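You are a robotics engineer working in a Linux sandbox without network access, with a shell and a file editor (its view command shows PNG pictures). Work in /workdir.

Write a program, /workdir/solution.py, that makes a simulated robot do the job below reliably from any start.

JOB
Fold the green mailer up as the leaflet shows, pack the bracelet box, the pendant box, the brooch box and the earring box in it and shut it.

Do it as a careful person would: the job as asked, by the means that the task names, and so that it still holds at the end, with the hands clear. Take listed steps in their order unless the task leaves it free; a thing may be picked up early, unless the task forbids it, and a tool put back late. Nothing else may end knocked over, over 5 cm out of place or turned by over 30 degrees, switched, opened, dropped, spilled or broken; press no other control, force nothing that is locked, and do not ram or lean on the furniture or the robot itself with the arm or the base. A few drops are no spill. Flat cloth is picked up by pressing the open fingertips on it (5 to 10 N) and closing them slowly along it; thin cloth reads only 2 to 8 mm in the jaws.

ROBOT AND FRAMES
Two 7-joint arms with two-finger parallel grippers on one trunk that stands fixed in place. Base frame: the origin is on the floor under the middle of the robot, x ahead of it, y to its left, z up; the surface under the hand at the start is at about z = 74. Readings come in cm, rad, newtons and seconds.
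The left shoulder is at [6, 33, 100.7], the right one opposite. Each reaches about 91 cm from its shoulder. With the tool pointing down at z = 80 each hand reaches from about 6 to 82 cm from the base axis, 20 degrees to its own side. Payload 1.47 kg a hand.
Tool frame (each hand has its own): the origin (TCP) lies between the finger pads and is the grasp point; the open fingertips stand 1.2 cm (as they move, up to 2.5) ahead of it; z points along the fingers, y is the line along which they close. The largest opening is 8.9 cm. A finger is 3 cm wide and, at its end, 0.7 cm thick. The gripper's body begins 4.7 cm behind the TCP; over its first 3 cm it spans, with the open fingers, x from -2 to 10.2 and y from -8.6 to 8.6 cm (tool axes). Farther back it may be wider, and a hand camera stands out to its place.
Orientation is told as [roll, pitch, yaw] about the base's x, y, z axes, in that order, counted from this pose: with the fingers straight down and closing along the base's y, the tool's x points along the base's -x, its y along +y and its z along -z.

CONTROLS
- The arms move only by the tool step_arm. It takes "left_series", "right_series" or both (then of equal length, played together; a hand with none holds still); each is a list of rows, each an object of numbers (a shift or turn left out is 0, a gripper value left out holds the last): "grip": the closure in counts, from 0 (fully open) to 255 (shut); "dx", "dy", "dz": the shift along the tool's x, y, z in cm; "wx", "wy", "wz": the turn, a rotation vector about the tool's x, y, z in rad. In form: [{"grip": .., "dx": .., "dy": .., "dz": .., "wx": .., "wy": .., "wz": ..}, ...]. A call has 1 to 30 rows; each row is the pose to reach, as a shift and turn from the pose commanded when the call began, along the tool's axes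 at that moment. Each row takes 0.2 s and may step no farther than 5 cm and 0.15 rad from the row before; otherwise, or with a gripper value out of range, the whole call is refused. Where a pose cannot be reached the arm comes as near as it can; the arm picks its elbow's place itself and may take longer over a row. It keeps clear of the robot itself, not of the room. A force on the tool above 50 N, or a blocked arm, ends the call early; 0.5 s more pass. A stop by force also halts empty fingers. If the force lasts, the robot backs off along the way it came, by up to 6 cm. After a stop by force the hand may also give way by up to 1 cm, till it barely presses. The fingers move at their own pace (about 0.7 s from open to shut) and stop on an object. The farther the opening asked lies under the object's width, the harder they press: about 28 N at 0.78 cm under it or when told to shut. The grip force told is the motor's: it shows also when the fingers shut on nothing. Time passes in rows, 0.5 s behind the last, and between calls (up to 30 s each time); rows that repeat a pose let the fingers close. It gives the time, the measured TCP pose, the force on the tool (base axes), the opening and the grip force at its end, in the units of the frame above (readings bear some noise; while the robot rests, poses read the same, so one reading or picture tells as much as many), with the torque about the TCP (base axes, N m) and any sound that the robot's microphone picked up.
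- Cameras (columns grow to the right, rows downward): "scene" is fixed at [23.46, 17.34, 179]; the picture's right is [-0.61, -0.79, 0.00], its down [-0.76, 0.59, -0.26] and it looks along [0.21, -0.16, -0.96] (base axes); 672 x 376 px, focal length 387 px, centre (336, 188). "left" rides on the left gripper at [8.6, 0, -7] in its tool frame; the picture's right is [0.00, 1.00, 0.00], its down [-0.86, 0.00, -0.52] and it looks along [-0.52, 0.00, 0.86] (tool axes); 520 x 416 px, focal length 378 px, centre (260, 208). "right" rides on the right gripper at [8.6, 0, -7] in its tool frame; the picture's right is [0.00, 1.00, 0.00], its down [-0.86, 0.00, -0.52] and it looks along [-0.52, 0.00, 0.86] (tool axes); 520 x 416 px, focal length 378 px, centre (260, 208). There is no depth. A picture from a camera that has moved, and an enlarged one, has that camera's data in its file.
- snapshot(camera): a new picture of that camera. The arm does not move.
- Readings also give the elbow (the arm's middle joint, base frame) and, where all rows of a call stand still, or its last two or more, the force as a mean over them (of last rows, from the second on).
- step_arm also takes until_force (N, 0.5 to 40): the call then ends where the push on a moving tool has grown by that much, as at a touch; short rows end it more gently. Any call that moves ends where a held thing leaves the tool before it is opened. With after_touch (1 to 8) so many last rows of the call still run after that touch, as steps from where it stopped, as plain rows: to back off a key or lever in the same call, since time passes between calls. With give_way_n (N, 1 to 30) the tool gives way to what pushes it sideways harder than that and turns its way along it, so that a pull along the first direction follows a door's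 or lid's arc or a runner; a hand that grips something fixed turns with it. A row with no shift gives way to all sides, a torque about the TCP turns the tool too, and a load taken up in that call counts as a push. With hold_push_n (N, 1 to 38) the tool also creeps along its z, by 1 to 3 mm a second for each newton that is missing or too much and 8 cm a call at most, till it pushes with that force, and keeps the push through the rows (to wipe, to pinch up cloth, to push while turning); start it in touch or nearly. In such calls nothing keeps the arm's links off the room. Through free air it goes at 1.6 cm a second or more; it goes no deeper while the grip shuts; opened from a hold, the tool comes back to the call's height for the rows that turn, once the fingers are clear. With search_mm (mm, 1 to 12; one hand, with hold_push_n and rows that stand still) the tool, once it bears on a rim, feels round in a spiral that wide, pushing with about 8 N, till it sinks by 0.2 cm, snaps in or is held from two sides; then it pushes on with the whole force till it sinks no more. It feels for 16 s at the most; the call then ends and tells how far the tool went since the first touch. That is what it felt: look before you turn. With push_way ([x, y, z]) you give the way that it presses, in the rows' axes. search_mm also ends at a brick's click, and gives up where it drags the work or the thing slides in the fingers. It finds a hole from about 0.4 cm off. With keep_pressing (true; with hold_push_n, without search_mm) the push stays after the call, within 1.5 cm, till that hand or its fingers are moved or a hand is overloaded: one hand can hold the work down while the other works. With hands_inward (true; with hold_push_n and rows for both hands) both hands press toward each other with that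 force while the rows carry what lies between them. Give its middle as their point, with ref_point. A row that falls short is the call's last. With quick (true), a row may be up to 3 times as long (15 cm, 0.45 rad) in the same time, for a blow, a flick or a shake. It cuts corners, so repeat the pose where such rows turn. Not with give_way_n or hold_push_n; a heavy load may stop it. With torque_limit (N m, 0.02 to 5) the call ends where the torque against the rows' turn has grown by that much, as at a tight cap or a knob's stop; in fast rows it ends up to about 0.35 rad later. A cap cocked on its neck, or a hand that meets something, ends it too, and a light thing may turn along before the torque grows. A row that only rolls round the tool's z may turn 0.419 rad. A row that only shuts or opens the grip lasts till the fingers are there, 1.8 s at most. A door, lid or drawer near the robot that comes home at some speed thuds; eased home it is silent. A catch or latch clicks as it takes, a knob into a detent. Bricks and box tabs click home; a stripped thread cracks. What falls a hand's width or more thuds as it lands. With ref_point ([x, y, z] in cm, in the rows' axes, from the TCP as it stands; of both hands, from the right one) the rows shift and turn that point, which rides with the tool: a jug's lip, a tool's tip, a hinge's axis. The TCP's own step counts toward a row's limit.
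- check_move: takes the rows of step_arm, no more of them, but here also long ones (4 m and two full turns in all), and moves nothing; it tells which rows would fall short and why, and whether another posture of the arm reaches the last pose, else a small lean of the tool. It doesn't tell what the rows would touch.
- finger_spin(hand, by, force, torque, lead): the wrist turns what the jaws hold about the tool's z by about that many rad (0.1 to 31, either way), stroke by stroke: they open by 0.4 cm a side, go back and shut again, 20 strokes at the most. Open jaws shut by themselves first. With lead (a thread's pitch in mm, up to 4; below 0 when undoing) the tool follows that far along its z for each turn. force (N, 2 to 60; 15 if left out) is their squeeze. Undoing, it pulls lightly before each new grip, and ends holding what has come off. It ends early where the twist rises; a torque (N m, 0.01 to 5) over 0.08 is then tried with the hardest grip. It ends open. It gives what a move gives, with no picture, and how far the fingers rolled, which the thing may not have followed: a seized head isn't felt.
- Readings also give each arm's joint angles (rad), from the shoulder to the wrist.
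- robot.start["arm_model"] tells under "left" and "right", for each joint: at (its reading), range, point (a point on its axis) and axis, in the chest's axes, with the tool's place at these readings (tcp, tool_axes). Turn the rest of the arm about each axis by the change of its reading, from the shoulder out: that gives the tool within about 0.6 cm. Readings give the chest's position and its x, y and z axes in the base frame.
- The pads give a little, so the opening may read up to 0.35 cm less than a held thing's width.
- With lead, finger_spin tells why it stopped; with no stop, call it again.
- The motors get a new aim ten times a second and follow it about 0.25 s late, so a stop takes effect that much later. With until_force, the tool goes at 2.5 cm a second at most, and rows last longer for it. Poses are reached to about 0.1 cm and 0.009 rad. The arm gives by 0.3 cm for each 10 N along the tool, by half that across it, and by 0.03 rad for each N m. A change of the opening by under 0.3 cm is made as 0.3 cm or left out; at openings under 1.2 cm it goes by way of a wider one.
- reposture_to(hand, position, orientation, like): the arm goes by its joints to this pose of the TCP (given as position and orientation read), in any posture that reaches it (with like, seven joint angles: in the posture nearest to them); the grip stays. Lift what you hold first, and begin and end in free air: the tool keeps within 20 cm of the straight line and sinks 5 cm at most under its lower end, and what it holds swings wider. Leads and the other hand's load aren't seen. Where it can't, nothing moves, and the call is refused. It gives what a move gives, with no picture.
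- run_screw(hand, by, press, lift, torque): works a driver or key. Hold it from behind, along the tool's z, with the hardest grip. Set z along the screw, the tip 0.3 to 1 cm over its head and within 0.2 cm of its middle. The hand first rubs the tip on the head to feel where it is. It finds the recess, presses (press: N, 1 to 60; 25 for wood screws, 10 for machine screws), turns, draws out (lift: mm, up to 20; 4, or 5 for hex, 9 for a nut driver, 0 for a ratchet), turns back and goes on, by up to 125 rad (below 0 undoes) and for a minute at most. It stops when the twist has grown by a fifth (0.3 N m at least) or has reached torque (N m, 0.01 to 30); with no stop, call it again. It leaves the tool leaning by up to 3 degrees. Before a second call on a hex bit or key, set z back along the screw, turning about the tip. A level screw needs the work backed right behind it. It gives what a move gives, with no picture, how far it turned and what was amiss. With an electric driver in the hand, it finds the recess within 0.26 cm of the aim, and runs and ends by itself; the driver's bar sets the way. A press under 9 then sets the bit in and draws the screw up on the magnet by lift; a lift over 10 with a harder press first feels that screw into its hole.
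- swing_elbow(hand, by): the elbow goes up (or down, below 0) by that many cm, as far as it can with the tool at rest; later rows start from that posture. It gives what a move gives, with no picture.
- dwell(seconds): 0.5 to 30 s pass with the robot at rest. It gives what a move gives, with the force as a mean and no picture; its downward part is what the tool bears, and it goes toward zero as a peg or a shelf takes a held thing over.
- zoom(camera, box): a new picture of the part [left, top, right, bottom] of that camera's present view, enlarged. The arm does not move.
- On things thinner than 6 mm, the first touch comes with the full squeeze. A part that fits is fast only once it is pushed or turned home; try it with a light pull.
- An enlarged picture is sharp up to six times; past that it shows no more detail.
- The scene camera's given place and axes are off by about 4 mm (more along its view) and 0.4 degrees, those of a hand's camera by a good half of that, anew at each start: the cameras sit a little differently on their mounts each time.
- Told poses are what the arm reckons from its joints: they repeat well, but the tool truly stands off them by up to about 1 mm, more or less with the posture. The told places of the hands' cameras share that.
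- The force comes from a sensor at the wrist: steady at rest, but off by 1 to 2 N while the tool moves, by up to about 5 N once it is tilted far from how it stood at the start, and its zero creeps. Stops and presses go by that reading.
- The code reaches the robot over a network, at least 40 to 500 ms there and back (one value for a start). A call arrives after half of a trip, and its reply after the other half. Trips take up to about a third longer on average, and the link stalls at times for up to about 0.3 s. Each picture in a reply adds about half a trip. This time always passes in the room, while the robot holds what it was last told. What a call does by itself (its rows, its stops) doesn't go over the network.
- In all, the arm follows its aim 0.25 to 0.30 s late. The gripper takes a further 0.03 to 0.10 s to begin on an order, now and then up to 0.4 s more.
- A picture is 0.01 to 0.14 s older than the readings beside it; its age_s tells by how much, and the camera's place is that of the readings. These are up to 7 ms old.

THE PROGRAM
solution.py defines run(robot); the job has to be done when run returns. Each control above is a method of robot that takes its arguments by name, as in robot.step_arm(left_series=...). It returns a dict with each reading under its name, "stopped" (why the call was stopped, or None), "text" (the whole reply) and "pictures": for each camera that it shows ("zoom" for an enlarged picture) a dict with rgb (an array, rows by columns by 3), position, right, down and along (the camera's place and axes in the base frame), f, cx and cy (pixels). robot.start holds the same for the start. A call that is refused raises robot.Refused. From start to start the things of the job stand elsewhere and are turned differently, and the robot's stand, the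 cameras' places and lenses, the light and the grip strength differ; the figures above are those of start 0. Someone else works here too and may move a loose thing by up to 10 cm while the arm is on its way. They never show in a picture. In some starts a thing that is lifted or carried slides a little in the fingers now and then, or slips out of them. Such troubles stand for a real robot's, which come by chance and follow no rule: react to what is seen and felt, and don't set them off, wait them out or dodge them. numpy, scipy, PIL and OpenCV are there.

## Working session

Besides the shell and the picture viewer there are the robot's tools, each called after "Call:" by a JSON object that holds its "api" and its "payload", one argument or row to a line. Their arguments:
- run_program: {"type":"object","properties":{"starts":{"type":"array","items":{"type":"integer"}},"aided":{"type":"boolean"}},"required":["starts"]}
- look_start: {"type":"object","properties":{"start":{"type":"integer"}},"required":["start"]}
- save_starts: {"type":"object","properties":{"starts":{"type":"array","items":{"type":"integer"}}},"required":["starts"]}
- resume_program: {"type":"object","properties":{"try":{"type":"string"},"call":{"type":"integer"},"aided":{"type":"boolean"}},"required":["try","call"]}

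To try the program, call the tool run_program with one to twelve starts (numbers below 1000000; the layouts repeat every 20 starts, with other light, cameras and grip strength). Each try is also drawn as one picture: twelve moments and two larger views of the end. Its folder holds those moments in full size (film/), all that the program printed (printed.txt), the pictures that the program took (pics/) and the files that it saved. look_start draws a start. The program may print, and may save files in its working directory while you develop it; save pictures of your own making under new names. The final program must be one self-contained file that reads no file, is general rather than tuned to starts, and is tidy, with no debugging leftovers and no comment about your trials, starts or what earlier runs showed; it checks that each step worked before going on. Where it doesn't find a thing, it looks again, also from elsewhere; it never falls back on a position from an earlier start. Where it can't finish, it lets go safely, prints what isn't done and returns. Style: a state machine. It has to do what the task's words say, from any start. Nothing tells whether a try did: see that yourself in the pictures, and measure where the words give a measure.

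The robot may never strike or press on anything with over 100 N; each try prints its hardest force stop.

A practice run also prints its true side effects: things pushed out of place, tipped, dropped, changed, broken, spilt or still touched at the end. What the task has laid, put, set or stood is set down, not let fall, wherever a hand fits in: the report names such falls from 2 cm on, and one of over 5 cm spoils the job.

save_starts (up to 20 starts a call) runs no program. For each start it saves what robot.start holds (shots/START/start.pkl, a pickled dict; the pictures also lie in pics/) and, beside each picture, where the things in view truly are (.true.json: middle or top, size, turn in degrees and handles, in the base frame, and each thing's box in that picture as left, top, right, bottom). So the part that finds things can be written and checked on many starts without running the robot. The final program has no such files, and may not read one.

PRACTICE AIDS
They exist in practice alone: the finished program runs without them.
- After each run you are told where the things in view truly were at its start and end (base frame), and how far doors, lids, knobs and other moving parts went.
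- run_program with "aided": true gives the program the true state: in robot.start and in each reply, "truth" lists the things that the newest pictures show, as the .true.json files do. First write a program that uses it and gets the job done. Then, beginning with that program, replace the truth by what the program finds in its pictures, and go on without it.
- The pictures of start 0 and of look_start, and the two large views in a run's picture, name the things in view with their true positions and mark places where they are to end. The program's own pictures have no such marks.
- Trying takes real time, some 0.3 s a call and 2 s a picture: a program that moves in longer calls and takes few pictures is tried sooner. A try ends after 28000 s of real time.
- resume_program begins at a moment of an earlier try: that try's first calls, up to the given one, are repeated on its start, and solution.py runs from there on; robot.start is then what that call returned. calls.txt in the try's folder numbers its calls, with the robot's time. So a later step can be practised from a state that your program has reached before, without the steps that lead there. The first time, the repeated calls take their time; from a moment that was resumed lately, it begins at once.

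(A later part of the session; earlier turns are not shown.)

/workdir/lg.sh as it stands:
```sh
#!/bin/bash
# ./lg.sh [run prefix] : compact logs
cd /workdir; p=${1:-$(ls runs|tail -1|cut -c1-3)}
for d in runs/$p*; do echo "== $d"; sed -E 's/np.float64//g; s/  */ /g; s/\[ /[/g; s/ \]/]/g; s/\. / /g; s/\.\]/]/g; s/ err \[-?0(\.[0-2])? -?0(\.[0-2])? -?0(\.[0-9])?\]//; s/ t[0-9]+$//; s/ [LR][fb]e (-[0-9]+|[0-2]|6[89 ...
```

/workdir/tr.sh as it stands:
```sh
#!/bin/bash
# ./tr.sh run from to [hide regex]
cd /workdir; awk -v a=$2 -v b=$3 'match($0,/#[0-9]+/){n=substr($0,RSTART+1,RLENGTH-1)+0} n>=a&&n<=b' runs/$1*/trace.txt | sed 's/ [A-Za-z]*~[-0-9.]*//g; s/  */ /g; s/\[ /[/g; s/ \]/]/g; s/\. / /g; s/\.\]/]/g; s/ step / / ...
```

Call:
{"api": "run_program", "payload": {
  "starts": [0,1,2,3,4,5,7,8],
  "aided": true
}}

```text
start 0: the program ran to its end; ended at 969 s after 480 calls; force stops 0; side effects: none; picture: runs/075_start0/film.png
truly, at the start (base frame, cm): green mailer middle [35.7, 1.6, 74.1], turned -126.0 degrees; bracelet box middle [36.1, 38.7, 74.8], turned -138.0 degrees; green mailer inside top [36.1, 1.3, 74.3], turned -126.0 degrees; pendant box middle [59.0, -26.3, 74.8], turned 133.0 degrees; brooch box middle [29.7, -32.3, 74.8], turned -165.0 degrees; earring box middle [60.0, 17.8, 74.8], turned -160.0 degrees; green mailer right lid wing middle [43.3, -17.3, 74.1], turned to 0.0 degrees (shut 90.0, open 0.0); green mailer right back ear middle [35.6, -13.1, 74.1], turned to 0.0 degrees (shut 90.0, open 0.0); green mailer lid middle [49.6, -8.4, 74.1], turned to -0.0 degrees (shut 90.0, open 0.0); green mailer back wall middle [42.7, -3.5, 74.1], turned to -0.0 degrees (shut 90.0, open 0.0); green mailer tuck flap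 middle [56.2, -13.1, 74.1], turned to -0.0 degrees (shut 90.0, open 0.0); green mailer right outer wall middle [28.3, -8.8, 74.1], turned to -0.0 degrees (shut 90.0, open 0.0); green mailer right wall top middle [26.4, -11.5, 74.1], turned to 0.0 degrees (shut 90.0, open 0.0); green mailer left front ear middle [35.9, 16.2, 74.1], turned to -0.0 degrees (shut 90.0, open 0.0); green mailer left inner wall middle [47.0, 17.3, 74.1], turned to 0.0 degrees (shut 90.0, open 0.0); green mailer right inner wall middle [24.5, -14.1, 74.1], turned to 0.0 degrees (shut 90.0, open 0.0)
truly, at the end (base frame, cm): green mailer right wall top middle [43.7, -9.5, 80.0], turned to 90.5 degrees (shut 90.0, open 0.0); green mailer left wall top middle [43.6, 9.6, 80.1], turned to 88.1 degrees (shut 90.0, open 0.0); gold box neck middle [48.0, -45.0, 75.7], turned -84.0 degrees; green mailer right outer wall middle [43.7, -9.8, 77.1], turned to 89.5 degrees (shut 90.0, open 0.0); green mailer left outer wall middle [43.5, 9.9, 77.1], turned to 89.5 degrees (shut 90.0, open 0.0); green mailer right lid wing middle [43.7, -8.7, 77.6], turned to 89.0 degrees (shut 90.0, open 0.0); green mailer left lid wing middle [43.6, 8.8, 77.7], turned to 89.0 degrees (shut 90.0, open 0.0); green mailer right inner wall middle [43.7, -9.1, 77.1], turned to 88.8 degrees (shut 90.0, open 0.0); green mailer left inner wall middle [43.6, 9.2, 77.2], turned to 91.2 degrees (shut 90.0, open 0.0); ring box lid middle [31.5, -44.5, 74.8], turned -97.0 degrees; green mailer lid middle [43.6, 0.0, 79.8], turned to 91.1 degrees (shut 90.0, open 0.0); green mailer front wall middle [37.9, 0.0, 77.1], turned to 89.2 degrees (shut 90.0, open 0.0); green mailer tuck flap middle [38.2, 0.0, 77.0], turned to 88.4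 degrees (shut 90.0, open 0.0); green mailer back wall middle [49.2, 0.1, 77.1], turned to 91.3 degrees (shut 90.0, open 0.0); ring box base middle [38.0, -60.0, 75.0], turned -90.0 degrees
truly, parts that move: green mailer right lid wing turns from 90 (shut) to 0 (open) degrees: 0 at the start, 0 to 167.1 on the way, 89 at the end; green mailer right back ear turns from 90 (shut) to 0 (open) degrees: 0 at the start, -29.7 to 142 on the way, 89.5 at the end; green mailer lid turns from 90 (shut) to 0 (open) degrees: -0 at the start, -8.5 to 91.2 on the way, 91.1 at the end; green mailer back wall turns from 90 (shut) to 0 (open) degrees: -0 at the start, -0 to 149.9 on the way, 91.3 at the end; green mailer tuck flap turns from 90 (shut) to 0 (open) degrees: -0 at the start, -0.1 to 136.5 on the way, 88.4 at the end; green mailer right outer wall turns from 90 (shut) to 0 (open) degrees: -0 at the start, -0 to 90.4 on the way, 89.5 at the end; green mailer right wall top turns from 90 (shut) to 0 (open) degrees: 0 at the start, -0.4 to 99.1 on the way, 90.5 at the end; green mailer left front ear turns from 90 (shut) to 0 (open) degrees: -0 at the start, -26.5 to 149.4 on the way, 89.5 at the end

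start 1: the program ran to its end; ended at 1019 s after 483 calls; force stops 0; side effects: none; picture: runs/075_start1/film.png
truly, at the start (base frame, cm): green mailer middle [36.1, 9.5, 74.1], turned -128.0 degrees; bracelet box middle [41.1, 40.5, 74.8], turned 122.0 degrees; green mailer inside top [36.5, 9.3, 74.3], turned -128.0 degrees; pendant box middle [37.0, -15.2, 74.8], turned -74.0 degrees; brooch box middle [60.1, -19.7, 74.8], turned -24.0 degrees; earring box middle [57.7, 34.8, 74.8], turned 77.0 degrees; green mailer right lid wing middle [42.8, -9.6, 74.1], turned to 0.0 degrees (shut 90.0, open 0.0); green mailer lid middle [49.5, -1.0, 74.1], turned to -0.0 degrees (shut 90.0, open 0.0); green mailer right back ear middle [35.3, -5.1, 74.1], turned to 0.0 degrees (shut 90.0, open 0.0); green mailer tuck flap middle [55.8, -6.1, 74.1], turned to -0.0 degrees (shut 90.0, open 0.0); green mailer back wall middle [42.9, 4.2, 74.1], turned to -0.0 degrees (shut 90.0, open 0.0); green mailer left inner wall middle [48.1, 24.7, 74.1], turned to 0.0 degrees (shut 90.0, open 0.0); green mailer right outer wall middle [28.2, -0.5, 74.1], turned to -0.0 degrees (shut 90.0, open 0.0); green mailer left lid wing middle [56.3, 7.4, 74.1], turned to 0.0 degrees (shut 90.0, open 0.0); green mailer right wall top middle [26.2, -3.1, 74.1], turned to 0.0 degrees (shut 90.0, open 0.0); green mailer left wall top middle [46.1, 22.1, 74.1], turned to 0.0 degrees (shut 90.0, open 0.0)
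truly, at the end (base frame, cm): green mailer right wall top middle [43.7, -9.6, 80.1], turned to 87.7 degrees (shut 90.0, open 0.0); green mailer left wall top middle [43.5, 9.4, 80.1], turned to 87.0 degrees (shut 90.0, open 0.0); ring box lid middle [36.5, -39.5, 74.8], turned -97.0 degrees; gold box neck middle [53.0, -40.0, 75.7], turned -84.0 degrees; green mailer right outer wall middle [43.7, -9.9, 77.1], turned to 89.5 degrees (shut 90.0, open 0.0); green mailer left outer wall middle [43.5, 9.8, 77.1], turned to 89.5 degrees (shut 90.0, open 0.0); green mailer right lid wing middle [43.7, -8.8, 77.6], turned to 89.0 degrees (shut 90.0, open 0.0); green mailer right inner wall middle [43.7, -9.2, 77.2], turned to 91.6 degrees (shut 90.0, open 0.0); green mailer left lid wing middle [43.6, 8.7, 77.7], turned to 89.0 degrees (shut 90.0, open 0.0); green mailer left inner wall middle [43.5, 9.1, 77.2], turned to 92.3 degrees (shut 90.0, open 0.0); green mailer lid middle [43.6, -0.1, 79.8], turned to 91.1 degrees (shut 90.0, open 0.0); green mailer front wall middle [37.9, -0.1, 77.1], turned to 89.1 degrees (shut 90.0, open 0.0); green mailer tuck flap middle [38.2, -0.1, 77.0], turned to 88.5 degrees (shut 90.0, open 0.0); green mailer back wall middle [49.2, 0.0, 77.1], turned to 91.3 degrees (shut 90.0, open 0.0); mailer leaflet middle [78.9, 14.6, 87.3], turned -86.0 degrees
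truly, parts that move: green mailer right lid wing turns from 90 (shut) to 0 (open) degrees: 0 at the start, 0 to 169.6 on the way, 89 at the end; green mailer lid turns from 90 (shut) to 0 (open) degrees: -0 at the start, -9 to 91.1 on the way, 91.1 at the end; green mailer right back ear turns from 90 (shut) to 0 (open) degrees: 0 at the start, -28.4 to 144.8 on the way, 89.5 at the end; green mailer tuck flap turns from 90 (shut) to 0 (open) degrees: -0 at the start, -0 to 136.5 on the way, 88.5 at the end; green mailer back wall turns from 90 (shut) to 0 (open) degrees: -0 at the start, -0 to 149.4 on the way, 91.3 at the end; green mailer left inner wall turns from 90 (shut) to 0 (open) degrees: 0 at the start, 0 to 108.9 on the way, 92.3 at the end; green mailer right outer wall turns from 90 (shut) to 0 (open) degrees: -0 at the start, -0 to 90.4 on the way, 89.5 at the end; green mailer left lid wing turns from 90 (shut) to 0 (open) degrees: 0 at the start, 0 to 167.1 on the way, 89 at the end

start 2: the program ran to its end; ended at 405 s after 179 calls; force stops 0; side effects: none; picture: runs/075_start2/film.png
truly, at the start (base frame, cm): green mailer middle [34.1, -12.5, 74.1], turned -68.0 degrees; bracelet box middle [67.2, 14.8, 74.8], turned 159.0 degrees; green mailer inside top [34.5, -12.3, 74.3], turned -68.0 degrees; pendant box middle [45.2, -45.1, 74.8], turned 163.0 degrees; brooch box middle [65.0, -22.7, 74.8], turned -111.0 degrees; earring box middle [56.4, 17.7, 74.8], turned -19.0 degrees; green mailer right wall top middle [40.0, -27.4, 74.1], turned to 0.0 degrees (shut 90.0, open 0.0); green mailer right outer wall middle [38.8, -24.4, 74.1], turned to -0.0 degrees (shut 90.0, open 0.0); green mailer right inner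 wall middle [41.2, -30.4, 74.1], turned to 0.0 degrees (shut 90.0, open 0.0); green mailer right back ear middle [46.4, -20.5, 74.1], turned to 0.0 degrees (shut 90.0, open 0.0); green mailer left back ear middle [37.6, 1.8, 74.1], turned to 0.0 degrees (shut 90.0, open 0.0); green mailer left lid wing middle [46.0, 3.9, 74.1], turned to 0.0 degrees (shut 90.0, open 0.0); green mailer right front ear middle [30.6, -26.7, 74.1], turned to -0.0 degrees (shut 90.0, open 0.0); green mailer left wall top middle [28.2, 2.5, 74.1], turned to 0.0 degrees (shut 90.0, open 0.0); green mailer left outer wall middle [29.4, -0.6, 74.1], turned to -0.0 degrees (shut 90.0, open 0.0); green mailer left inner wall middle [27.0, 5.5, 74.1], turned to 0.0 degrees (shut 90.0, open 0.0)
truly, at the end (base frame, cm): green mailer middle [43.5, 0.5, 74.1], turned -92.0 degrees; bracelet box middle [66.9, 20.5, 74.8], turned 159.0 degrees; green mailer inside top [43.9, 0.5, 74.3], turned -92.0 degrees; brooch box middle [65.0, -22.7, 74.8], turned -111.0 degrees; earring box middle [61.6, 29.9, 74.8], turned -19.0 degrees; green mailer left lid wing middle [49.6, 11.2, 85.6], turned to 0.3 degrees (shut 90.0, open 0.0); green mailer right lid wing middle [49.0, -10.6, 85.6], turned to 0.1 degrees (shut 90.0, open 0.0); green mailer left inner wall middle [44.1, 19.8, 74.2], turned to -0.0 degrees (shut 90.0, open 0.0); green mailer right inner wall middle [42.9, -18.8, 74.2], turned to 0.3 degrees (shut 90.0, open 0.0); green mailer tuck flap middle [49.2, 0.3, 93.6], turned to 1.1 degrees (shut 90.0, open 0.0); green mailer left wall top middle [44.0, 16.6, 74.2], turned to 0.0 degrees (shut 90.0, open 0.0); green mailer left front ear middle [40.0, 10.4, 77.4], turned to 83.2 degrees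 (shut 90.0, open 0.0); green mailer right wall top middle [43.0, -15.6, 74.2], turned to -0.4 degrees (shut 90.0, open 0.0); green mailer right front ear middle [36.5, -11.3, 76.8], turned to -11.6 degrees (shut 90.0, open 0.0); green mailer left back ear middle [50.7, 12.0, 76.9], turned to -27.4 degrees (shut 90.0, open 0.0); green mailer right back ear middle [50.0, -11.4, 76.9], turned to -27.4 degrees (shut 90.0, open 0.0)
truly, parts that move: green mailer right wall top turns from 90 (shut) to 0 (open) degrees: 0 at the start, -0.4 to 0 on the way, -0.4 at the end; green mailer right outer wall turns from 90 (shut) to 0 (open) degrees: -0 at the start, -0 to 3.6 on the way, 0 at the end; green mailer right inner wall turns from 90 (shut) to 0 (open) degrees: 0 at the start, 0 to 0.5 on the way, 0.3 at the end; green mailer right back ear turns from 90 (shut) to 0 (open) degrees: 0 at the start, -44.5 to 0.1 on the way, -27.4 at the end; green mailer left back ear turns from 90 (shut) to 0 (open) degrees: 0 at the start, -44.5 to 0.1 on the way, -27.4 at the end; green mailer left lid wing turns from 90 (shut) to 0 (open) degrees: 0 at the start, 0 to 0.3 on the way, 0.3 at the end; green mailer right front ear turns from 90 (shut) to 0 (open) degrees: -0 at the start, -26.4 to -0 on the way, -11.6 at the end; green mailer left wall top turns from 90 (shut) to 0 (open) degrees: 0 at the start, 0 to 0 on the way, 0 at the end
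Trying to fold the ears in: stopped in row 3 (left hand): the arm was blocked (forearm on something outside).
Trying to fold the ears in: stopped in row 2 (left hand): the arm was blocked (forearm on something outside).
Trying to fold the ears in: stopped in row 2 (left hand): the arm was blocked.
Trying to fold the ears in: stopped in row 7 (left hand): the arm was blocked.
Not done: fold the ears in; raise the side flaps; roll the left wall down; roll the right wall down; pack the boxes; fold the tuck flap and the wings; shut the lid.

start 3: the program ran to its end; ended at 401 s after 190 calls; force stops 0; side effects: none; picture: runs/075_start3/film.png
truly, at the start (base frame, cm): green mailer middle [35.1, -8.5, 74.1], turned -88.0 degrees; bracelet box middle [56.9, 22.6, 74.8], turned 169.0 degrees; green mailer inside top [35.5, -8.5, 74.3], turned -88.0 degrees; pendant box middle [26.7, -38.7, 74.8], turned 5.0 degrees; brooch box middle [45.8, -32.0, 74.8], turned 108.0 degrees; earring box middle [29.1, 17.2, 74.8], turned -61.0 degrees; green mailer right inner wall middle [35.6, -27.8, 74.1], turned to 0.0 degrees (shut 90.0, open 0.0); green mailer right wall top middle [35.5, -24.6, 74.1], turned to 0.0 degrees (shut 90.0, open 0.0); green mailer right back ear middle [43.9, -20.3, 74.1], turned to 0.0 degrees (shut 90.0, open 0.0); green mailer right outer wall middle [35.4, -21.3, 74.1], turned to -0.0 degrees (shut 90.0, open 0.0); green mailer right lid wing middle [52.5, -18.9, 74.1], turned to 0.0 degrees (shut 90.0, open 0.0); gold box neck middle [48.0, -60.0, 75.7], turned -84.0 degrees; green mailer left wall top middle [34.6, 7.6, 74.1], turned to 0.0 degrees (shut 90.0, open 0.0); green mailer left outer wall middle [34.7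, 4.3, 74.1], turned to -0.0 degrees (shut 90.0, open 0.0); green mailer left back ear middle [43.2, 3.7, 74.1], turned to 0.0 degrees (shut 90.0, open 0.0); green mailer left inner wall middle [34.5, 10.8, 74.1], turned to 0.0 degrees (shut 90.0, open 0.0)
truly, at the end (base frame, cm): green mailer middle [44.6, 0.3, 74.1], turned -90.0 degrees; bracelet box middle [62.0, 33.0, 74.8], turned 169.0 degrees; green mailer inside top [45.0, 0.3, 74.3], turned -90.0 degrees; pendant box middle [26.7, -38.7, 74.8], turned 5.0 degrees; brooch box middle [45.8, -32.0, 74.8], turned 108.0 degrees; earring box middle [40.0, 32.1, 74.8], turned -61.0 degrees; green mailer left lid wing middle [52.3, 11.2, 85.5], turned to 0.3 degrees (shut 90.0, open 0.0); green mailer right lid wing middle [52.3, -10.5, 85.5], turned to 0.1 degrees (shut 90.0, open 0.0); green mailer left inner wall middle [44.6, 19.6, 74.2], turned to -0.0 degrees (shut 90.0, open 0.0); green mailer right inner wall middle [44.6, -19.0, 74.2], turned to 0.3 degrees (shut 90.0, open 0.0); green mailer left wall top middle [44.6, 16.4, 74.2], turned to 0.0 degrees (shut 90.0, open 0.0); green mailer right front ear middle [37.9, -11.6, 76.8], turned to -11.5 degrees (shut 90.0, open 0.0); green mailer left front ear middle [40.9, 10.2, 77.4], turned to 80.9 degrees (shut 90.0, open 0.0); green mailer right wall top middle [44.6, -15.8, 74.2], turned to -0.3 degrees (shut 90.0, open 0.0); green mailer tuck flap middle [53.6, 0.3, 93.3], turned to 1.1 degrees (shut 90.0, open 0.0); green mailer left back ear middle [51.4, 12.2, 76.8], turned to -15.6 degrees (shut 90.0, open 0.0)
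truly, parts that move: green mailer right inner wall turns from 90 (shut) to 0 (open) degrees: 0 at the start, 0 to 0.5 on the way, 0.3 at the end; green mailer right wall top turns from 90 (shut) to 0 (open) degrees: 0 at the start, -0.4 to 0 on the way, -0.3 at the end; green mailer right back ear turns from 90 (shut) to 0 (open) degrees: 0 at the start, -30.7 to 0.2 on the way, -15.6 at the end; green mailer right outer wall turns from 90 (shut) to 0 (open) degrees: -0 at the start, -0 to 3.4 on the way, 0 at the end; green mailer right lid wing turns from 90 (shut) to 0 (open) degrees: 0 at the start, 0 to 0.1 on the way, 0.1 at the end; green mailer left wall top turns from 90 (shut) to 0 (open) degrees: 0 at the start, 0 to 0 on the way, 0 at the end; green mailer left outer wall turns from 90 (shut) to 0 (open) degrees: -0 at the start, -0 to 3.3 on the way, 0 at the end; green mailer left back ear turns from 90 (shut) to 0 (open) degrees: 0 at the start, -30.7 to 0.1 on the way, -15.6 at the end
Trying to fold the ears in: stopped in row 3 (left hand): the arm was blocked (forearm on something outside).
Trying to fold the ears in: stopped in row 2 (left hand): the arm was blocked.
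Trying to fold the ears in: stopped in row 3 (left hand): the arm was blocked (forearm on something outside).
Trying to fold the ears in: stopped in row 2 (left hand): the arm was blocked.
Not done: fold the ears in; raise the side flaps; roll the left wall down; roll the right wall down; pack the boxes; fold the tuck flap and the wings; shut the lid.

start 4: the program ran to its end; ended at 769 s after 377 calls; force stops 0; side effects: none; picture: runs/075_start4/film.png
truly, at the start (base frame, cm): green mailer middle [31.3, -7.6, 74.1], turned -98.0 degrees; bracelet box middle [55.4, 17.9, 74.8], turned -92.0 degrees; green mailer inside top [31.7, -7.6, 74.3], turned -98.0 degrees; pendant box middle [39.9, -31.6, 74.8], turned -60.0 degrees; brooch box middle [49.7, -42.8, 74.8], turned -119.0 degrees; earring box middle [41.6, 22.4, 74.8], turned 85.0 degrees; green mailer left lid wing middle [49.8, 0.8, 74.1], turned to 0.0 degrees (shut 90.0, open 0.0); green mailer left back ear middle [41.3, 3.1, 74.1], turned to 0.0 degrees (shut 90.0, open 0.0); green mailer left inner wall middle [34.0, 11.6, 74.1], turned to 0.0 degrees (shut 90.0, open 0.0); green mailer right lid wing middle [46.7, -20.7, 74.1], turned to 0.0 degrees (shut 90.0, open 0.0); green mailer left wall top middle [33.5, 8.4, 74.1], turned to 0.0 degrees (shut 90.0, open 0.0); green mailer left outer wall middle [33.1, 5.1, 74.1], turned to -0.0 degrees (shut 90.0, open 0.0); green mailer right back ear middle [38.0, -20.6, 74.1], turned to 0.0 degrees (shut 90.0, open 0.0); green mailer tuck flap middle [56.2, -11.1, 74.1], turned to -0.0 degrees (shut 90.0, open 0.0); green mailer lid middle [48.2, -9.9, 74.1], turned to -0.0 degrees (shut 90.0, open 0.0); green mailer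 back wall middle [39.8, -8.8, 74.1], turned to -0.0 degrees (shut 90.0, open 0.0)
truly, at the end (base frame, cm): green mailer middle [44.0, 0.1, 74.1], turned -90.0 degrees; bracelet box middle [64.6, 21.2, 74.8], turned -92.0 degrees; green mailer inside top [44.4, 0.1, 74.3], turned -90.0 degrees; pendant box middle [32.2, -17.5, 74.8], turned -58.0 degrees; brooch box middle [49.7, -42.8, 74.8], turned -119.0 degrees; earring box middle [41.4, 32.0, 74.8], turned 85.0 degrees; green mailer left lid wing middle [49.7, 11.0, 85.6], turned to 0.3 degrees (shut 90.0, open 0.0); green mailer right lid wing middle [49.7, -10.8, 85.6], turned to 0.1 degrees (shut 90.0, open 0.0); green mailer left wall top middle [44.0, 9.6, 80.1], turned to 87.3 degrees (shut 90.0, open 0.0); green mailer right wall top middle [44.0, -9.4, 80.1], turned to 89.8 degrees (shut 90.0, open 0.0); green mailer tuck flap middle [49.7, 0.1, 93.6], turned to 1.0 degrees (shut 90.0, open 0.0); green mailer left outer wall middle [44.0, 10.0, 77.1], turned to 89.5 degrees (shut 90.0, open 0.0); green mailer right outer wall middle [44.0, -9.7, 77.1], turned to 89.5 degrees (shut 90.0, open 0.0); green mailer left front ear middle [40.9, 9.6, 76.9], turned to 89.5 degrees (shut 90.0, open 0.0); green mailer left inner wall middle [44.0, 9.2, 77.2], turned to 92.0 degrees (shut 90.0, open 0.0); green mailer right front ear middle [40.9, -9.4, 76.9], turned to 89.5 degrees (shut 90.0, open 0.0)
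truly, parts that move: green mailer left lid wing turns from 90 (shut) to 0 (open) degrees: 0 at the start, 0 to 0.3 on the way, 0.3 at the end; green mailer left back ear turns from 90 (shut) to 0 (open) degrees: 0 at the start, -31.9 to 141.9 on the way, 89.5 at the end; green mailer left inner wall turns from 90 (shut) to 0 (open) degrees: 0 at the start, 0 to 108.8 on the way, 92 at the end; green mailer right lid wing turns from 90 (shut) to 0 (open) degrees: 0 at the start, 0 to 0.1 on the way, 0.1 at the end; green mailer left wall top turns from 90 (shut) to 0 (open) degrees: 0 at the start, 0 to 98.8 on the way, 87.3 at the end; green mailer left outer wall turns from 90 (shut) to 0 (open) degrees: -0 at the start, -0 to 90.5 on the way, 89.5 at the end; green mailer right back ear turns from 90 (shut) to 0 (open) degrees: 0 at the start, -31.9 to 142.7 on the way, 89.5 at the end; green mailer tuck flap turns from 90 (shut) to 0 (open) degrees: -0 at the start, -0 to 2.3 on the way, 1 at the end
Trying to pack the boxes: an arm fell short of its way.
Trying to pack the boxes: an arm fell short of its way.
Trying to pack the boxes: the pendant box is not properly in the fingers.
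Trying to pack the boxes: an arm fell short of its way.
Not done: pack the boxes; fold the tuck flap and the wings; shut the lid.

start 5: the program ran to its end; ended at 822 s after 379 calls; force stops 0; side effects: none; picture: runs/075_start5/film.png
truly, at the start (base frame, cm): green mailer middle [42.2, -2.5, 74.1], turned -78.0 degrees; bracelet box middle [49.5, 31.2, 74.8], turned -60.0 degrees; green mailer inside top [42.6, -2.5, 74.3], turned -78.0 degrees; pendant box middle [56.6, -24.4, 74.8], turned 57.0 degrees; brooch box middle [47.0, -36.0, 74.8], turned 129.0 degrees; earring box middle [62.6, 21.2, 74.8], turned -123.0 degrees; green mailer left back ear middle [48.0, 11.0, 74.1], turned to 0.0 degrees (shut 90.0, open 0.0); green mailer left wall top middle [38.8, 13.2, 74.1], turned to 0.0 degrees (shut 90.0, open 0.0); green mailer left outer wall middle [39.5, 10.0, 74.1], turned to -0.0 degrees (shut 90.0, open 0.0); green mailer left inner wall middle [38.2, 16.4, 74.1], turned to 0.0 degrees (shut 90.0, open 0.0); green mailer left lid wing middle [56.7, 11.7, 74.1], turned to 0.0 degrees (shut 90.0, open 0.0); green mailer right inner wall middle [46.2, -21.4, 74.1], turned to 0.0 degrees (shut 90.0, open 0.0); green mailer right wall top middle [45.5, -18.3, 74.1], turned to 0.0 degrees (shut 90.0, open 0.0); green mailer right front ear middle [36.4, -16.0, 74.1], turned to -0.0 degrees (shut 90.0, open 0.0); green mailer right outer wall middle [44.8, -15.1, 74.1], turned to -0.0 degrees (shut 90.0, open 0.0); green mailer left front ear middle [31.4, 7.4, 74.1], turned to -0.0 degrees (shut 90.0, open 0.0)
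truly, at the end (base frame, cm): green mailer middle [44.3, -0.2, 74.1], turned -90.0 degrees; bracelet box middle [49.5, 34.5, 74.8], turned -60.0 degrees; green mailer inside top [44.7, -0.2, 74.3], turned -90.0 degrees; pendant box middle [46.3, -0.3, 75.1], turned 89.0 degrees; brooch box middle [47.0, -36.0, 74.8], turned 129.0 degrees; earring box middle [42.2, 23.8, 74.8], turned 89.0 degrees; green mailer right lid wing middle [49.9, -11.0, 85.6], turned to 0.1 degrees (shut 90.0, open 0.0); green mailer left lid wing middle [50.0, 10.7, 85.6], turned to -1.4 degrees (shut 90.0, open 0.0); green mailer right wall top middle [44.3, -9.7, 80.0], turned to 92.2 degrees (shut 90.0, open 0.0); green mailer left wall top middle [44.3, 9.4, 80.1], turned to 87.6 degrees (shut 90.0, open 0.0); green mailer tuck flap middle [49.9, -0.2, 93.6], turned to 1.0 degrees (shut 90.0, open 0.0); green mailer right outer wall middle [44.3, -10.0, 77.1], turned to 89.5 degrees (shut 90.0, open 0.0); green mailer left outer wall middle [44.3, 9.7, 77.1], turned to 89.5 degrees (shut 90.0, open 0.0); green mailer left front ear middle [41.2, 9.4, 76.9], turned to 89.5 degrees (shut 90.0, open 0.0); green mailer right inner wall middle [44.3, -9.3, 77.1], turned to 87.1 degrees (shut 90.0, open 0.0); green mailer left inner wall middle [44.3, 9.0, 77.2], turned to 91.7 degrees (shut 90.0, open 0.0)
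truly, parts that move: green mailer left back ear turns from 90 (shut) to 0 (open) degrees: 0 at the start, -35.7 to 144.7 on the way, 89.5 at the end; green mailer left wall top turns from 90 (shut) to 0 (open) degrees: 0 at the start, 0 to 97.7 on the way, 87.6 at the end; green mailer left outer wall turns from 90 (shut) to 0 (open) degrees: -0 at the start, -0 to 90.5 on the way, 89.5 at the end; green mailer left inner wall turns from 90 (shut) to 0 (open) degrees: 0 at the start, 0 to 109.3 on the way, 91.7 at the end; green mailer left lid wing turns from 90 (shut) to 0 (open) degrees: 0 at the start, -2.6 to 0.7 on the way, -1.4 at the end; green mailer right inner wall turns from 90 (shut) to 0 (open) degrees: 0 at the start, 0 to 108.9 on the way, 87.1 at the end; green mailer right wall top turns from 90 (shut) to 0 (open) degrees: 0 at the start, -0.4 to 98.9 on the way, 92.2 at the end; green mailer right front ear turns from 90 (shut) to 0 (open) degrees: -0 at the start, -27.6 to 151.7 on the way, 89.5 at the end
Trying to pack the boxes: the box meets something on its way down.
Trying to pack the boxes: the box meets something on its way down.
Trying to pack the boxes: the box meets something on its way down.
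Trying to pack the boxes: the box meets something on its way down.
Not done: pack the boxes; fold the tuck flap and the wings; shut the lid.

start 7: the program ran to its end; ended at 779 s after 335 calls; force stops 3, the hardest at 60 N; side effects: none; picture: runs/075_start7/film.png
truly, at the start (base frame, cm): green mailer middle [37.6, -14.8, 74.1], turned -77.0 degrees; bracelet box middle [50.0, 9.9, 74.8], turned 168.0 degrees; green mailer inside top [38.0, -14.7, 74.3], turned -77.0 degrees; pendant box middle [60.6, -28.2, 74.8], turned -170.0 degrees; brooch box middle [54.7, -43.4, 74.8], turned 172.0 degrees; earring box middle [55.5, 22.5, 74.8], turned -45.0 degrees; green mailer left back ear middle [43.1, -1.2, 74.1], turned to 0.0 degrees (shut 90.0, open 0.0); green mailer left lid wing middle [51.8, -0.3, 74.1], turned to 0.0 degrees (shut 90.0, open 0.0); green mailer left inner wall middle [33.1, 4.0, 74.1], turned to 0.0 degrees (shut 90.0, open 0.0); green mailer right wall top middle [41.3, -30.5, 74.1], turned to 0.0 degrees (shut 90.0, open 0.0); green mailer right outer wall middle [40.6, -27.3, 74.1], turned to -0.0 degrees (shut 90.0, open 0.0); green mailer left wall top middle [33.9, 0.8, 74.1], turned to 0.0 degrees (shut 90.0, open 0.0); green mailer right inner wall middle [42.1, -33.6, 74.1], turned to 0.0 degrees (shut 90.0, open 0.0); green mailer left outer wall middle [34.6, -2.4, 74.1], turned to -0.0 degrees (shut 90.0, open 0.0); green mailer right back ear middle [48.6, -24.5, 74.1], turned to 0.0 degrees (shut 90.0, open 0.0); green mailer right front ear middle [32.1, -28.4, 74.1], turned to -0.0 degrees (shut 90.0, open 0.0)
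truly, at the end (base frame, cm): green mailer middle [44.1, -12.2, 74.1], turned -91.0 degrees; bracelet box middle [66.6, 20.6, 74.8], turned 167.0 degrees; green mailer inside top [44.5, -12.2, 74.3], turned -91.0 degrees; pendant box middle [62.3, -30.1, 74.8], turned -171.0 degrees; brooch box middle [54.7, -43.4, 74.8], turned 172.0 degrees; earring box middle [61.5, 29.5, 74.8], turned -46.0 degrees; green mailer right lid wing middle [50.8, -23.2, 85.6], turned to 0.1 degrees (shut 90.0, open 0.0); green mailer tuck flap middle [51.8, -12.3, 93.5], turned to 1.0 degrees (shut 90.0, open 0.0); green mailer right inner wall middle [43.9, -30.1, 79.2], turned to 1.1 degrees (shut 90.0, open 0.0); green mailer right wall top middle [43.9, -27.4, 77.4], turned to 1.0 degrees (shut 90.0, open 0.0); green mailer lid middle [50.9, -12.3, 85.5], turned to -1.1 degrees (shut 90.0, open 0.0); green mailer right front ear middle [40.3, -22.2, 77.2], turned to 76.5 degrees (shut 90.0, open 0.0); green mailer right back ear middle [47.5, -22.4, 77.2], turned to 75.6 degrees (shut 90.0, open 0.0); green mailer right outer wall middle [43.9, -24.6, 75.7], turned to 31.2 degrees (shut 90.0, open 0.0); green mailer front wall middle [38.0, -12.1, 77.1], turned to 82.8 degrees (shut 90.0, open 0.0); green mailer back wall middle [50.0, -12.3, 77.1], turned to 84.6 degrees (shut 90.0, open 0.0)
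truly, parts that move: green mailer left back ear turns from 90 (shut) to 0 (open) degrees: 0 at the start, -38.3 to 144.8 on the way, 86.6 at the end; green mailer left lid wing turns from 90 (shut) to 0 (open) degrees: 0 at the start, -6.1 to 0 on the way, -1.4 at the end; green mailer left inner wall turns from 90 (shut) to 0 (open) degrees: 0 at the start, -0.7 to 127.9 on the way, 76.1 at the end; green mailer right wall top turns from 90 (shut) to 0 (open) degrees: 0 at the start, -0.4 to 3.4 on the way, 1 at the end; green mailer right outer wall turns from 90 (shut) to 0 (open) degrees: -0 at the start, -0 to 87.5 on the way, 31.2 at the end; green mailer left wall top turns from 90 (shut) to 0 (open) degrees: 0 at the start, -2.4 to 113.1 on the way, 16.9 at the end; green mailer right inner wall turns from 90 (shut) to 0 (open) degrees: 0 at the start, 0 to 2.4 on the way, 1.1 at the end; green mailer left outer wall turns from 90 (shut) to 0 (open) degrees: -0 at the start, -0 to 87.1 on the way, 49.2 at the end
Trying to clear the room for folding: the bracelet box is not properly in the fingers.
Trying to roll the left wall down: stopped in row 4 (left hand): the force on the tool passed its limit at 60 N (the readings are from after the stop).
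Trying to roll the left wall down: stopped in row 4 (left hand): the force on the tool passed its limit at 59 N (the readings are from after the stop).
Trying to roll the left wall down: stopped in row 4 (left hand): the force on the tool passed its limit at 59 N (the readings are from after the stop).
Trying to roll the left wall down: the fingers read 5.28 cm on the side wall.
Not done: roll the left wall down; roll the right wall down; pack the boxes; fold the tuck flap and the wings; shut the lid.

start 8: the program ran to its end; ended at 722 s after 340 calls; force stops 0; side effects: none; picture: runs/075_start8/film.png
truly, at the start (base frame, cm): green mailer middle [44.8, 7.7, 74.1], turned -101.0 degrees; bracelet box middle [62.1, 28.2, 74.8], turned -75.0 degrees; green mailer inside top [45.2, 7.6, 74.3], turned -101.0 degrees; pendant box middle [67.9, -14.1, 74.8], turned -26.0 degrees; brooch box middle [48.3, -23.1, 74.8], turned 135.0 degrees; earring box middle [70.6, 30.5, 74.8], turned -90.0 degrees; green mailer right lid wing middle [59.5, -6.4, 74.1], turned to 0.0 degrees (shut 90.0, open 0.0); green mailer left front ear middle [38.9, 21.1, 74.1], turned to -0.0 degrees (shut 90.0, open 0.0); gold box neck middle [63.0, -35.0, 75.7], turned -84.0 degrees; green mailer left outer wall middle [47.3, 20.2, 74.1], turned to -0.0 degrees (shut 90.0, open 0.0); green mailer left wall top middle [48.0, 23.5, 74.1], turned to 0.0 degrees (shut 90.0, open 0.0); green mailer right back ear middle [50.7, -5.7, 74.1], turned to 0.0 degrees (shut 90.0, open 0.0); green mailer left inner wall middle [48.6, 26.6, 74.1], turned to 0.0 degrees (shut 90.0, open 0.0); green mailer front wall middle [36.4, 9.4, 74.1], turned to 0.0 degrees (shut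 90.0, open 0.0); ring box lid middle [46.5, -34.5, 74.8], turned -97.0 degrees; green mailer left back ear middle [55.5, 17.8, 74.1], turned to 0.0 degrees (shut 90.0, open 0.0)
truly, at the end (base frame, cm): green mailer middle [43.8, 0.0, 74.1], turned -90.0 degrees; bracelet box middle [62.1, 28.2, 74.8], turned -75.0 degrees; green mailer inside top [44.2, 0.0, 74.3], turned -90.0 degrees; pendant box middle [53.5, -21.0, 74.8], turned -26.0 degrees; brooch box middle [54.5, -36.4, 74.8], turned 136.0 degrees; earring box middle [70.6, 30.5, 74.8], turned -90.0 degrees; green mailer left lid wing middle [49.5, 10.9, 85.6], turned to -1.4 degrees (shut 90.0, open 0.0); green mailer right lid wing middle [49.5, -10.8, 85.6], turned to 0.1 degrees (shut 90.0, open 0.0); ring box lid middle [46.5, -34.5, 74.8], turned -97.0 degrees; green mailer left wall top middle [43.8, 9.6, 80.1], turned to 87.9 degrees (shut 90.0, open 0.0); green mailer right wall top middle [43.9, -9.5, 80.1], turned to 90.5 degrees (shut 90.0, open 0.0); green mailer tuck flap middle [49.5, 0.1, 93.6], turned to 1.1 degrees (shut 90.0, open 0.0); green mailer left outer wall middle [43.8, 9.9, 77.1], turned to 89.5 degrees (shut 90.0, open 0.0); green mailer right outer wall middle [43.9, -9.8, 77.1], turned to 89.5 degrees (shut 90.0, open 0.0); green mailer left front ear middle [40.6, 9.5, 76.9], turned to 89.5 degrees (shut 90.0, open 0.0); green mailer left inner wall middle [43.8, 9.2, 77.2], turned to 91.3 degrees (shut 90.0, open 0.0)
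truly, parts that move: green mailer right lid wing turns from 90 (shut) to 0 (open) degrees: 0 at the start, 0 to 0.1 on the way, 0.1 at the end; green mailer left front ear turns from 90 (shut) to 0 (open) degrees: -0 at the start, -23.8 to 149.2 on the way, 89.5 at the end; green mailer left outer wall turns from 90 (shut) to 0 (open) degrees: -0 at the start, -0 to 90.5 on the way, 89.5 at the end; green mailer left wall top turns from 90 (shut) to 0 (open) degrees: 0 at the start, 0 to 98.6 on the way, 87.9 at the end; green mailer right back ear turns from 90 (shut) to 0 (open) degrees: 0 at the start, -33.3 to 141.8 on the way, 89.5 at the end; green mailer left inner wall turns from 90 (shut) to 0 (open) degrees: 0 at the start, 0 to 109.2 on the way, 91.3 at the end; green mailer front wall turns from 90 (shut) to 0 (open) degrees: 0 at the start, 0 to 147.8 on the way, 90.5 at the end; green mailer left back ear turns from 90 (shut) to 0 (open) degrees: 0 at the start, -33.3 to 144.1 on the way, 89.5 at the end
Trying to pack the boxes: no hand can shift the pendant box.
Trying to pack the boxes: no hand can shift the pendant box.
Trying to pack the boxes: no hand can shift the pendant box.
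Trying to pack the boxes: no hand can shift the pendant box.
Not done: pack the boxes; fold the tuck flap and the wings; shut the lid.
```

```bash
cd /workdir; for s in 2 3; do ./lg.sh 075_start$s | cut -c1-260 | tail -12; done; for s in 2 3; do grep -h -B1 -A22 'blocked (forearm' runs/075_start$s/texts.txt | grep 'left_position\|left_elbow\|left_joint\|left_orient\|blocked' | head -5 | cut -c1-200; done; grep -h "marks" runs/075_start{0,1,2,3,4}/trace.txt | head -0; grep -n "class ArmModel" -B12 -A95 src/p1_geometry.py
```

```text
CLEAR #19 [34 -12.5 21.5] put bracelet box None [67 15] [42.67 18.64 0.8] -42
CLEAR #32 [34 -12.5 21.5] put earring box None [56 18] [41.19 29.31 0.8] -41
CLEAR #48 [34 -12.5 21.5]
BREAK_IN #51 [34 -12.5 21.5] fr -0(0) ba 0(-0) ba 0
BREAK_IN #82 [42.3 0.1 -0.3] fr 34(35) ba 31(30) ba 0
BACK_WALL #85 [42.3 0.1 -0.3] ba 30(30) fr 35(35)
BACK_WALL #110 [42.4 0.2 -0.3] ba 91(90) fr 34(35)
FRONT_WALL #113 [42.4 0.1 -0.3] ba 91(90) fr 35(35)
FRONT_WALL #135 [42.9 -0 -1.6] ba 91(90) fr 84(84)
EARS #138 [42.9 -0 -1.6] ba 91(90) fr 84(84) STOP #150 stopped in row 3 (left hand): the arm was blocked (forearm on something outside); the comm !! ('stopped in row 3 (left hand): the arm was blocked (forearm on something outside)') #150 STOP #151 stopped in 
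EARS #158 [43.3 0.4 -1.8] ba 90(89) fr 79(79) STOP #172 stopped in row 7 (left hand): the arm was blocked; the commanded pose is now the measured  !! ('stopped in row 7 (left hand): the arm was blocked') #172 STOP #173 stopped in row 3 (left hand): the arm was
END #179 t405 real 447 cpu 26 fr=78.5 ba=88.9 Lfe=83.2 Lbe=-27.4 Rfe=-11.6 Rbe~-27.4
CLEAR #32 [35 -8.5 1.6] put earring box None [29 17] [6.15 40.45 0.8] 27
CLEAR #48 [35 -8.5 1.6]
BREAK_IN #51 [35 -8.5 1.6] fr 0(0) ba -0(-0) ba -0
BREAK_IN #82 [34.1 0.2 0.4] fr 34 ba 30(29) ba 0
BACK_WALL #85 [34.1 0.2 0.4] ba 30(29) fr 35
BACK_WALL #108 [34 0.3 0.4] ba 86(85) fr 36
FRONT_WALL #111 [34 0.3 0.4] ba 86(85) fr 35
FRONT_WALL #132 [34.5 0.3 -0.5] ba 86(85) fr 85
EARS #135 [34.5 0.3 -0.5] ba 86(85) fr 85
EARS #146 [44 0 -0] ba 80(80) fr 84(84) STOP #161 stopped in row 3 (left hand): the arm was blocked (forearm on something outside); the comm !! ('stopped in row 3 (left hand): the arm was blocked (forearm on something outside)') #161 STOP #162 stopped in row 2
EARS #168 [44.3 0.2 -0.1] ba 80(80) fr 80(80) STOP #183 stopped in row 3 (left hand): the arm was blocked (forearm on something outside); the comm !! ('stopped in row 3 (left hand): the arm was blocked (forearm on something outside)') #183 STOP #184 stopped in
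END #190 t401 real 438 cpu 25 fr=79.0 ba=79.6 Lfe=80.9 Lbe=-15.6 Rfe=-11.5 Rbe~-15.6
stopped in row 3 (left hand): the arm was blocked (forearm on something outside); the commanded pose is now the measured one
left_position: [42.05, 19.45, 79.22]
left_orientation: [-0.869, -0.012, -0.047]
left_joint angles: [-0.562, 0.253, 0.532, 2.505, 1.086, 0.866, 2.129]
left_elbow: [17.31, 37.0, 127.91]
stopped in row 3 (left hand): the arm was blocked (forearm on something outside); the commanded pose is now the measured one
left_position: [42.47, 19.77, 79.18]
left_orientation: [-0.869, -0.005, -0.012]
left_joint angles: [-0.548, 0.251, 0.511, 2.503, 1.108, 0.86, 2.138]
left_elbow: [17.41, 36.91, 127.91]
200-    if not len(local):
201-        return 4.0
202-    return min(4.0, shape.distances(local)[0 if fingers else shape.fingers:].min())
203-
204-
205-def hand_points(pose, fingers=True):
206-    shape = HandShape.at(pose.grip)
207-    return pose.p + (shape.points if fingers else shape.body_points) @ pose.axes.T
208-
209-
210-# ----------------------------------------------------------------------------- the arms
211-
212:class ArmModel:
213-    """Kinematics of one arm, from the joint axes that the robot tells."""
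214-
215-    def __init__(self, told, chest, chest_axes):
216-        turn = np.array(chest_axes, float).T
217-        self.home = np.array(told["at"])
218-        self.low, self.high = np.array(told["range"]).T
219-        self.points = np.array(told["point"]) @ turn.T + chest
220-        self.axes = np.array([unit(turn @ a) for a in told["axis"]])
221-        self.tcp = turn @ told["tcp"] + chest
222-        self.tool = Rotation.from_matrix(turn @ np.array(told["tool_axes"]).T).as_matrix()
223-        self.skews = np.array([[[0, -z, y], [z, 0, -x], [-y, x, 0]] for x, y, z in self.axes])
224-        self.squares = self.skews @ self.skews
225-
226-    def forward(self, joints):
227-        """The TCP, the tool's axes, and each joint's point and axis."""
228-        change = (joints - self.home)[:, None, None]
229-        turns = np.eye(3) + np.sin(change) * self.skews + (1 - np.cos(change)) * self.squares
230-        turn, shift = np.eye(3), np.zeros(3)
231-        points, axes = np.empty((7, 3)), np.empty((7, 3))
232-        for i in range(7):
233-            points[i], axes[i] = turn @ self.points[i] + shift, turn @ self.axes[i]
234-            turn = turn @ turns[i]
235-            shift = points[i] - turn @ self.points[i]
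236-        return turn @ self.tcp + shift, turn @ self.tool, points, axes
237-
238-    def seeds(self, pose, joints):
239-        """Postures to start a search from: the arm swung toward the pose, the wrist rolled either way."""
240-        joints = joints.copy()
241-        there, here = pose.point(vec(0, 0, -25)) - self.points[1], self.forward(joints)[0] - self.points[1]
242-        joints[0] += (math.atan2(there[1], there[0]) - math.atan2(here[1], here[0])) * self.axes[0, 2]
243-        _, tool, _, axes = self.forward(joints)
244-        turn = tool.T @ pose.axes
245-        roll = joints[6] + math.atan2(turn[1, 0] - turn[0, 1], turn[0, 0] + turn[1, 1]) * (axes[6] @ tool[:, 2])
246-        rolls = [r for r in roll + 2 * math.pi * np.arange(-1, 2) if abs(r) < 3.9]
247-        return [np.append(joints[:6], np.clip(r, self.low[6] + 0.1, self.high[6] - 0.1)) for r in rolls]
248-
249-    def solve(self, pose, joints, rounds=25):
250-        """The joint angles near the given ones that reach a pose, or None."""
251-        joints = np.array(joints, float)
252-        for _ in range(rounds):
253-            tcp, tool, points, axes = self.forward(joints)
254-            miss = np.concatenate([(pose.p - tcp) / 25, rotvec(pose.axes @ tool.T)])
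255-            if np.abs(miss).max() < 2e-3:
256-                return joints
257-            jacobian = np.vstack([np.cross(axes, tcp - points).T / 25, axes.T])
258-            stuck = (joints <= self.low + 0.061) | (joints >= self.high - 0.061)
259-            jacobian[:, stuck & (np.sign(jacobian.T @ miss) == np.sign(joints - (self.low + self.high) / 2))] = 0
260-            step = jacobian.T @ np.linalg.solve(jacobian @ jacobian.T + 1e-3 * np.eye(6), miss)
261-            joints = np.clip(joints + step * min(1.0, 0.5 / np.abs(step).max(initial=1e-9)),
262-                             self.low + 0.06, self.high - 0.06)
263-        return None
264-
265-    def swivels(self, pose, joints):
266-        """The postures that reach the same pose with the elbow swung to either side."""
267-        found = [joints]
268-        for way in (1, -1):
269-            now, last = joints, None
270-            for _ in range(7):
271-                tcp, _, points, axes = self.forward(now)
272-                idle = np.linalg.svd(np.vstack([np.cross(axes, tcp - points).T / 25, axes.T]))[2][-1]
273-                last = idle * (way if last is None else np.sign(idle @ last))
274-                now = self.solve(pose, np.clip(now + 0.4 * last, self.low, self.high))
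275-                if now is None:
276-                    break
277-                found.append(now)
278-        return found
279-
280-    def follow(self, poses, joints):
281-        """The joint angles along poses, as the robot would pick them; or None."""
282-        found = []
283-        for pose in poses:
284-            joints = self.solve(pose, joints)
285-            if joints is None:
286-                return None
287-            found.append(joints)
288-        return np.array(found)
289-
290-    def balls(self, joints):
291-        """Centres of spheres (see BALL_RADII) that cover the arm, then the hand."""
292-        tcp, tool, points, axes = self.forward(joints)
293-        shoulder, elbow, wrist = points[1], points[3], points[5]
294-        centres = [shoulder - UP * 22, shoulder - UP * 11, shoulder, (shoulder + points[2]) / 2, points[2]]
295-        centres += [elbow + (wrist - elbow) * t for t in (0, 0.2, 0.4, 0.6, 0.8)]
296-        centres += [wrist - axes[5] * 4, wrist + axes[5] * 4] + [tcp - tool[:, 2] * back for back in (29, 23, 17)]
297-        return np.vstack([centres, tcp + HAND_BALLS @ tool.T])
298-
299-
300-ARM_BALLS = 15
301-HAND_BALLS = np.array([(9.4, 0, -8.5), (5, 0, -11), (0, 0, -10), (0, 5.5, -6.5), (0, -5.5, -6.5)])
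302-BALL_RADII = np.array([6.5] * 5 + [6.5, 6.5, 6.0, 6.5, 6.5] + [4.5] * 2 + [4.5, 4.2, 4.0] + [3.5, 2.5, 5.0, 3.0, 3.0])
303-
304-
305-# ----------------------------------------------------------------------------- the mailer
306-
307-CARD = 0.3
```

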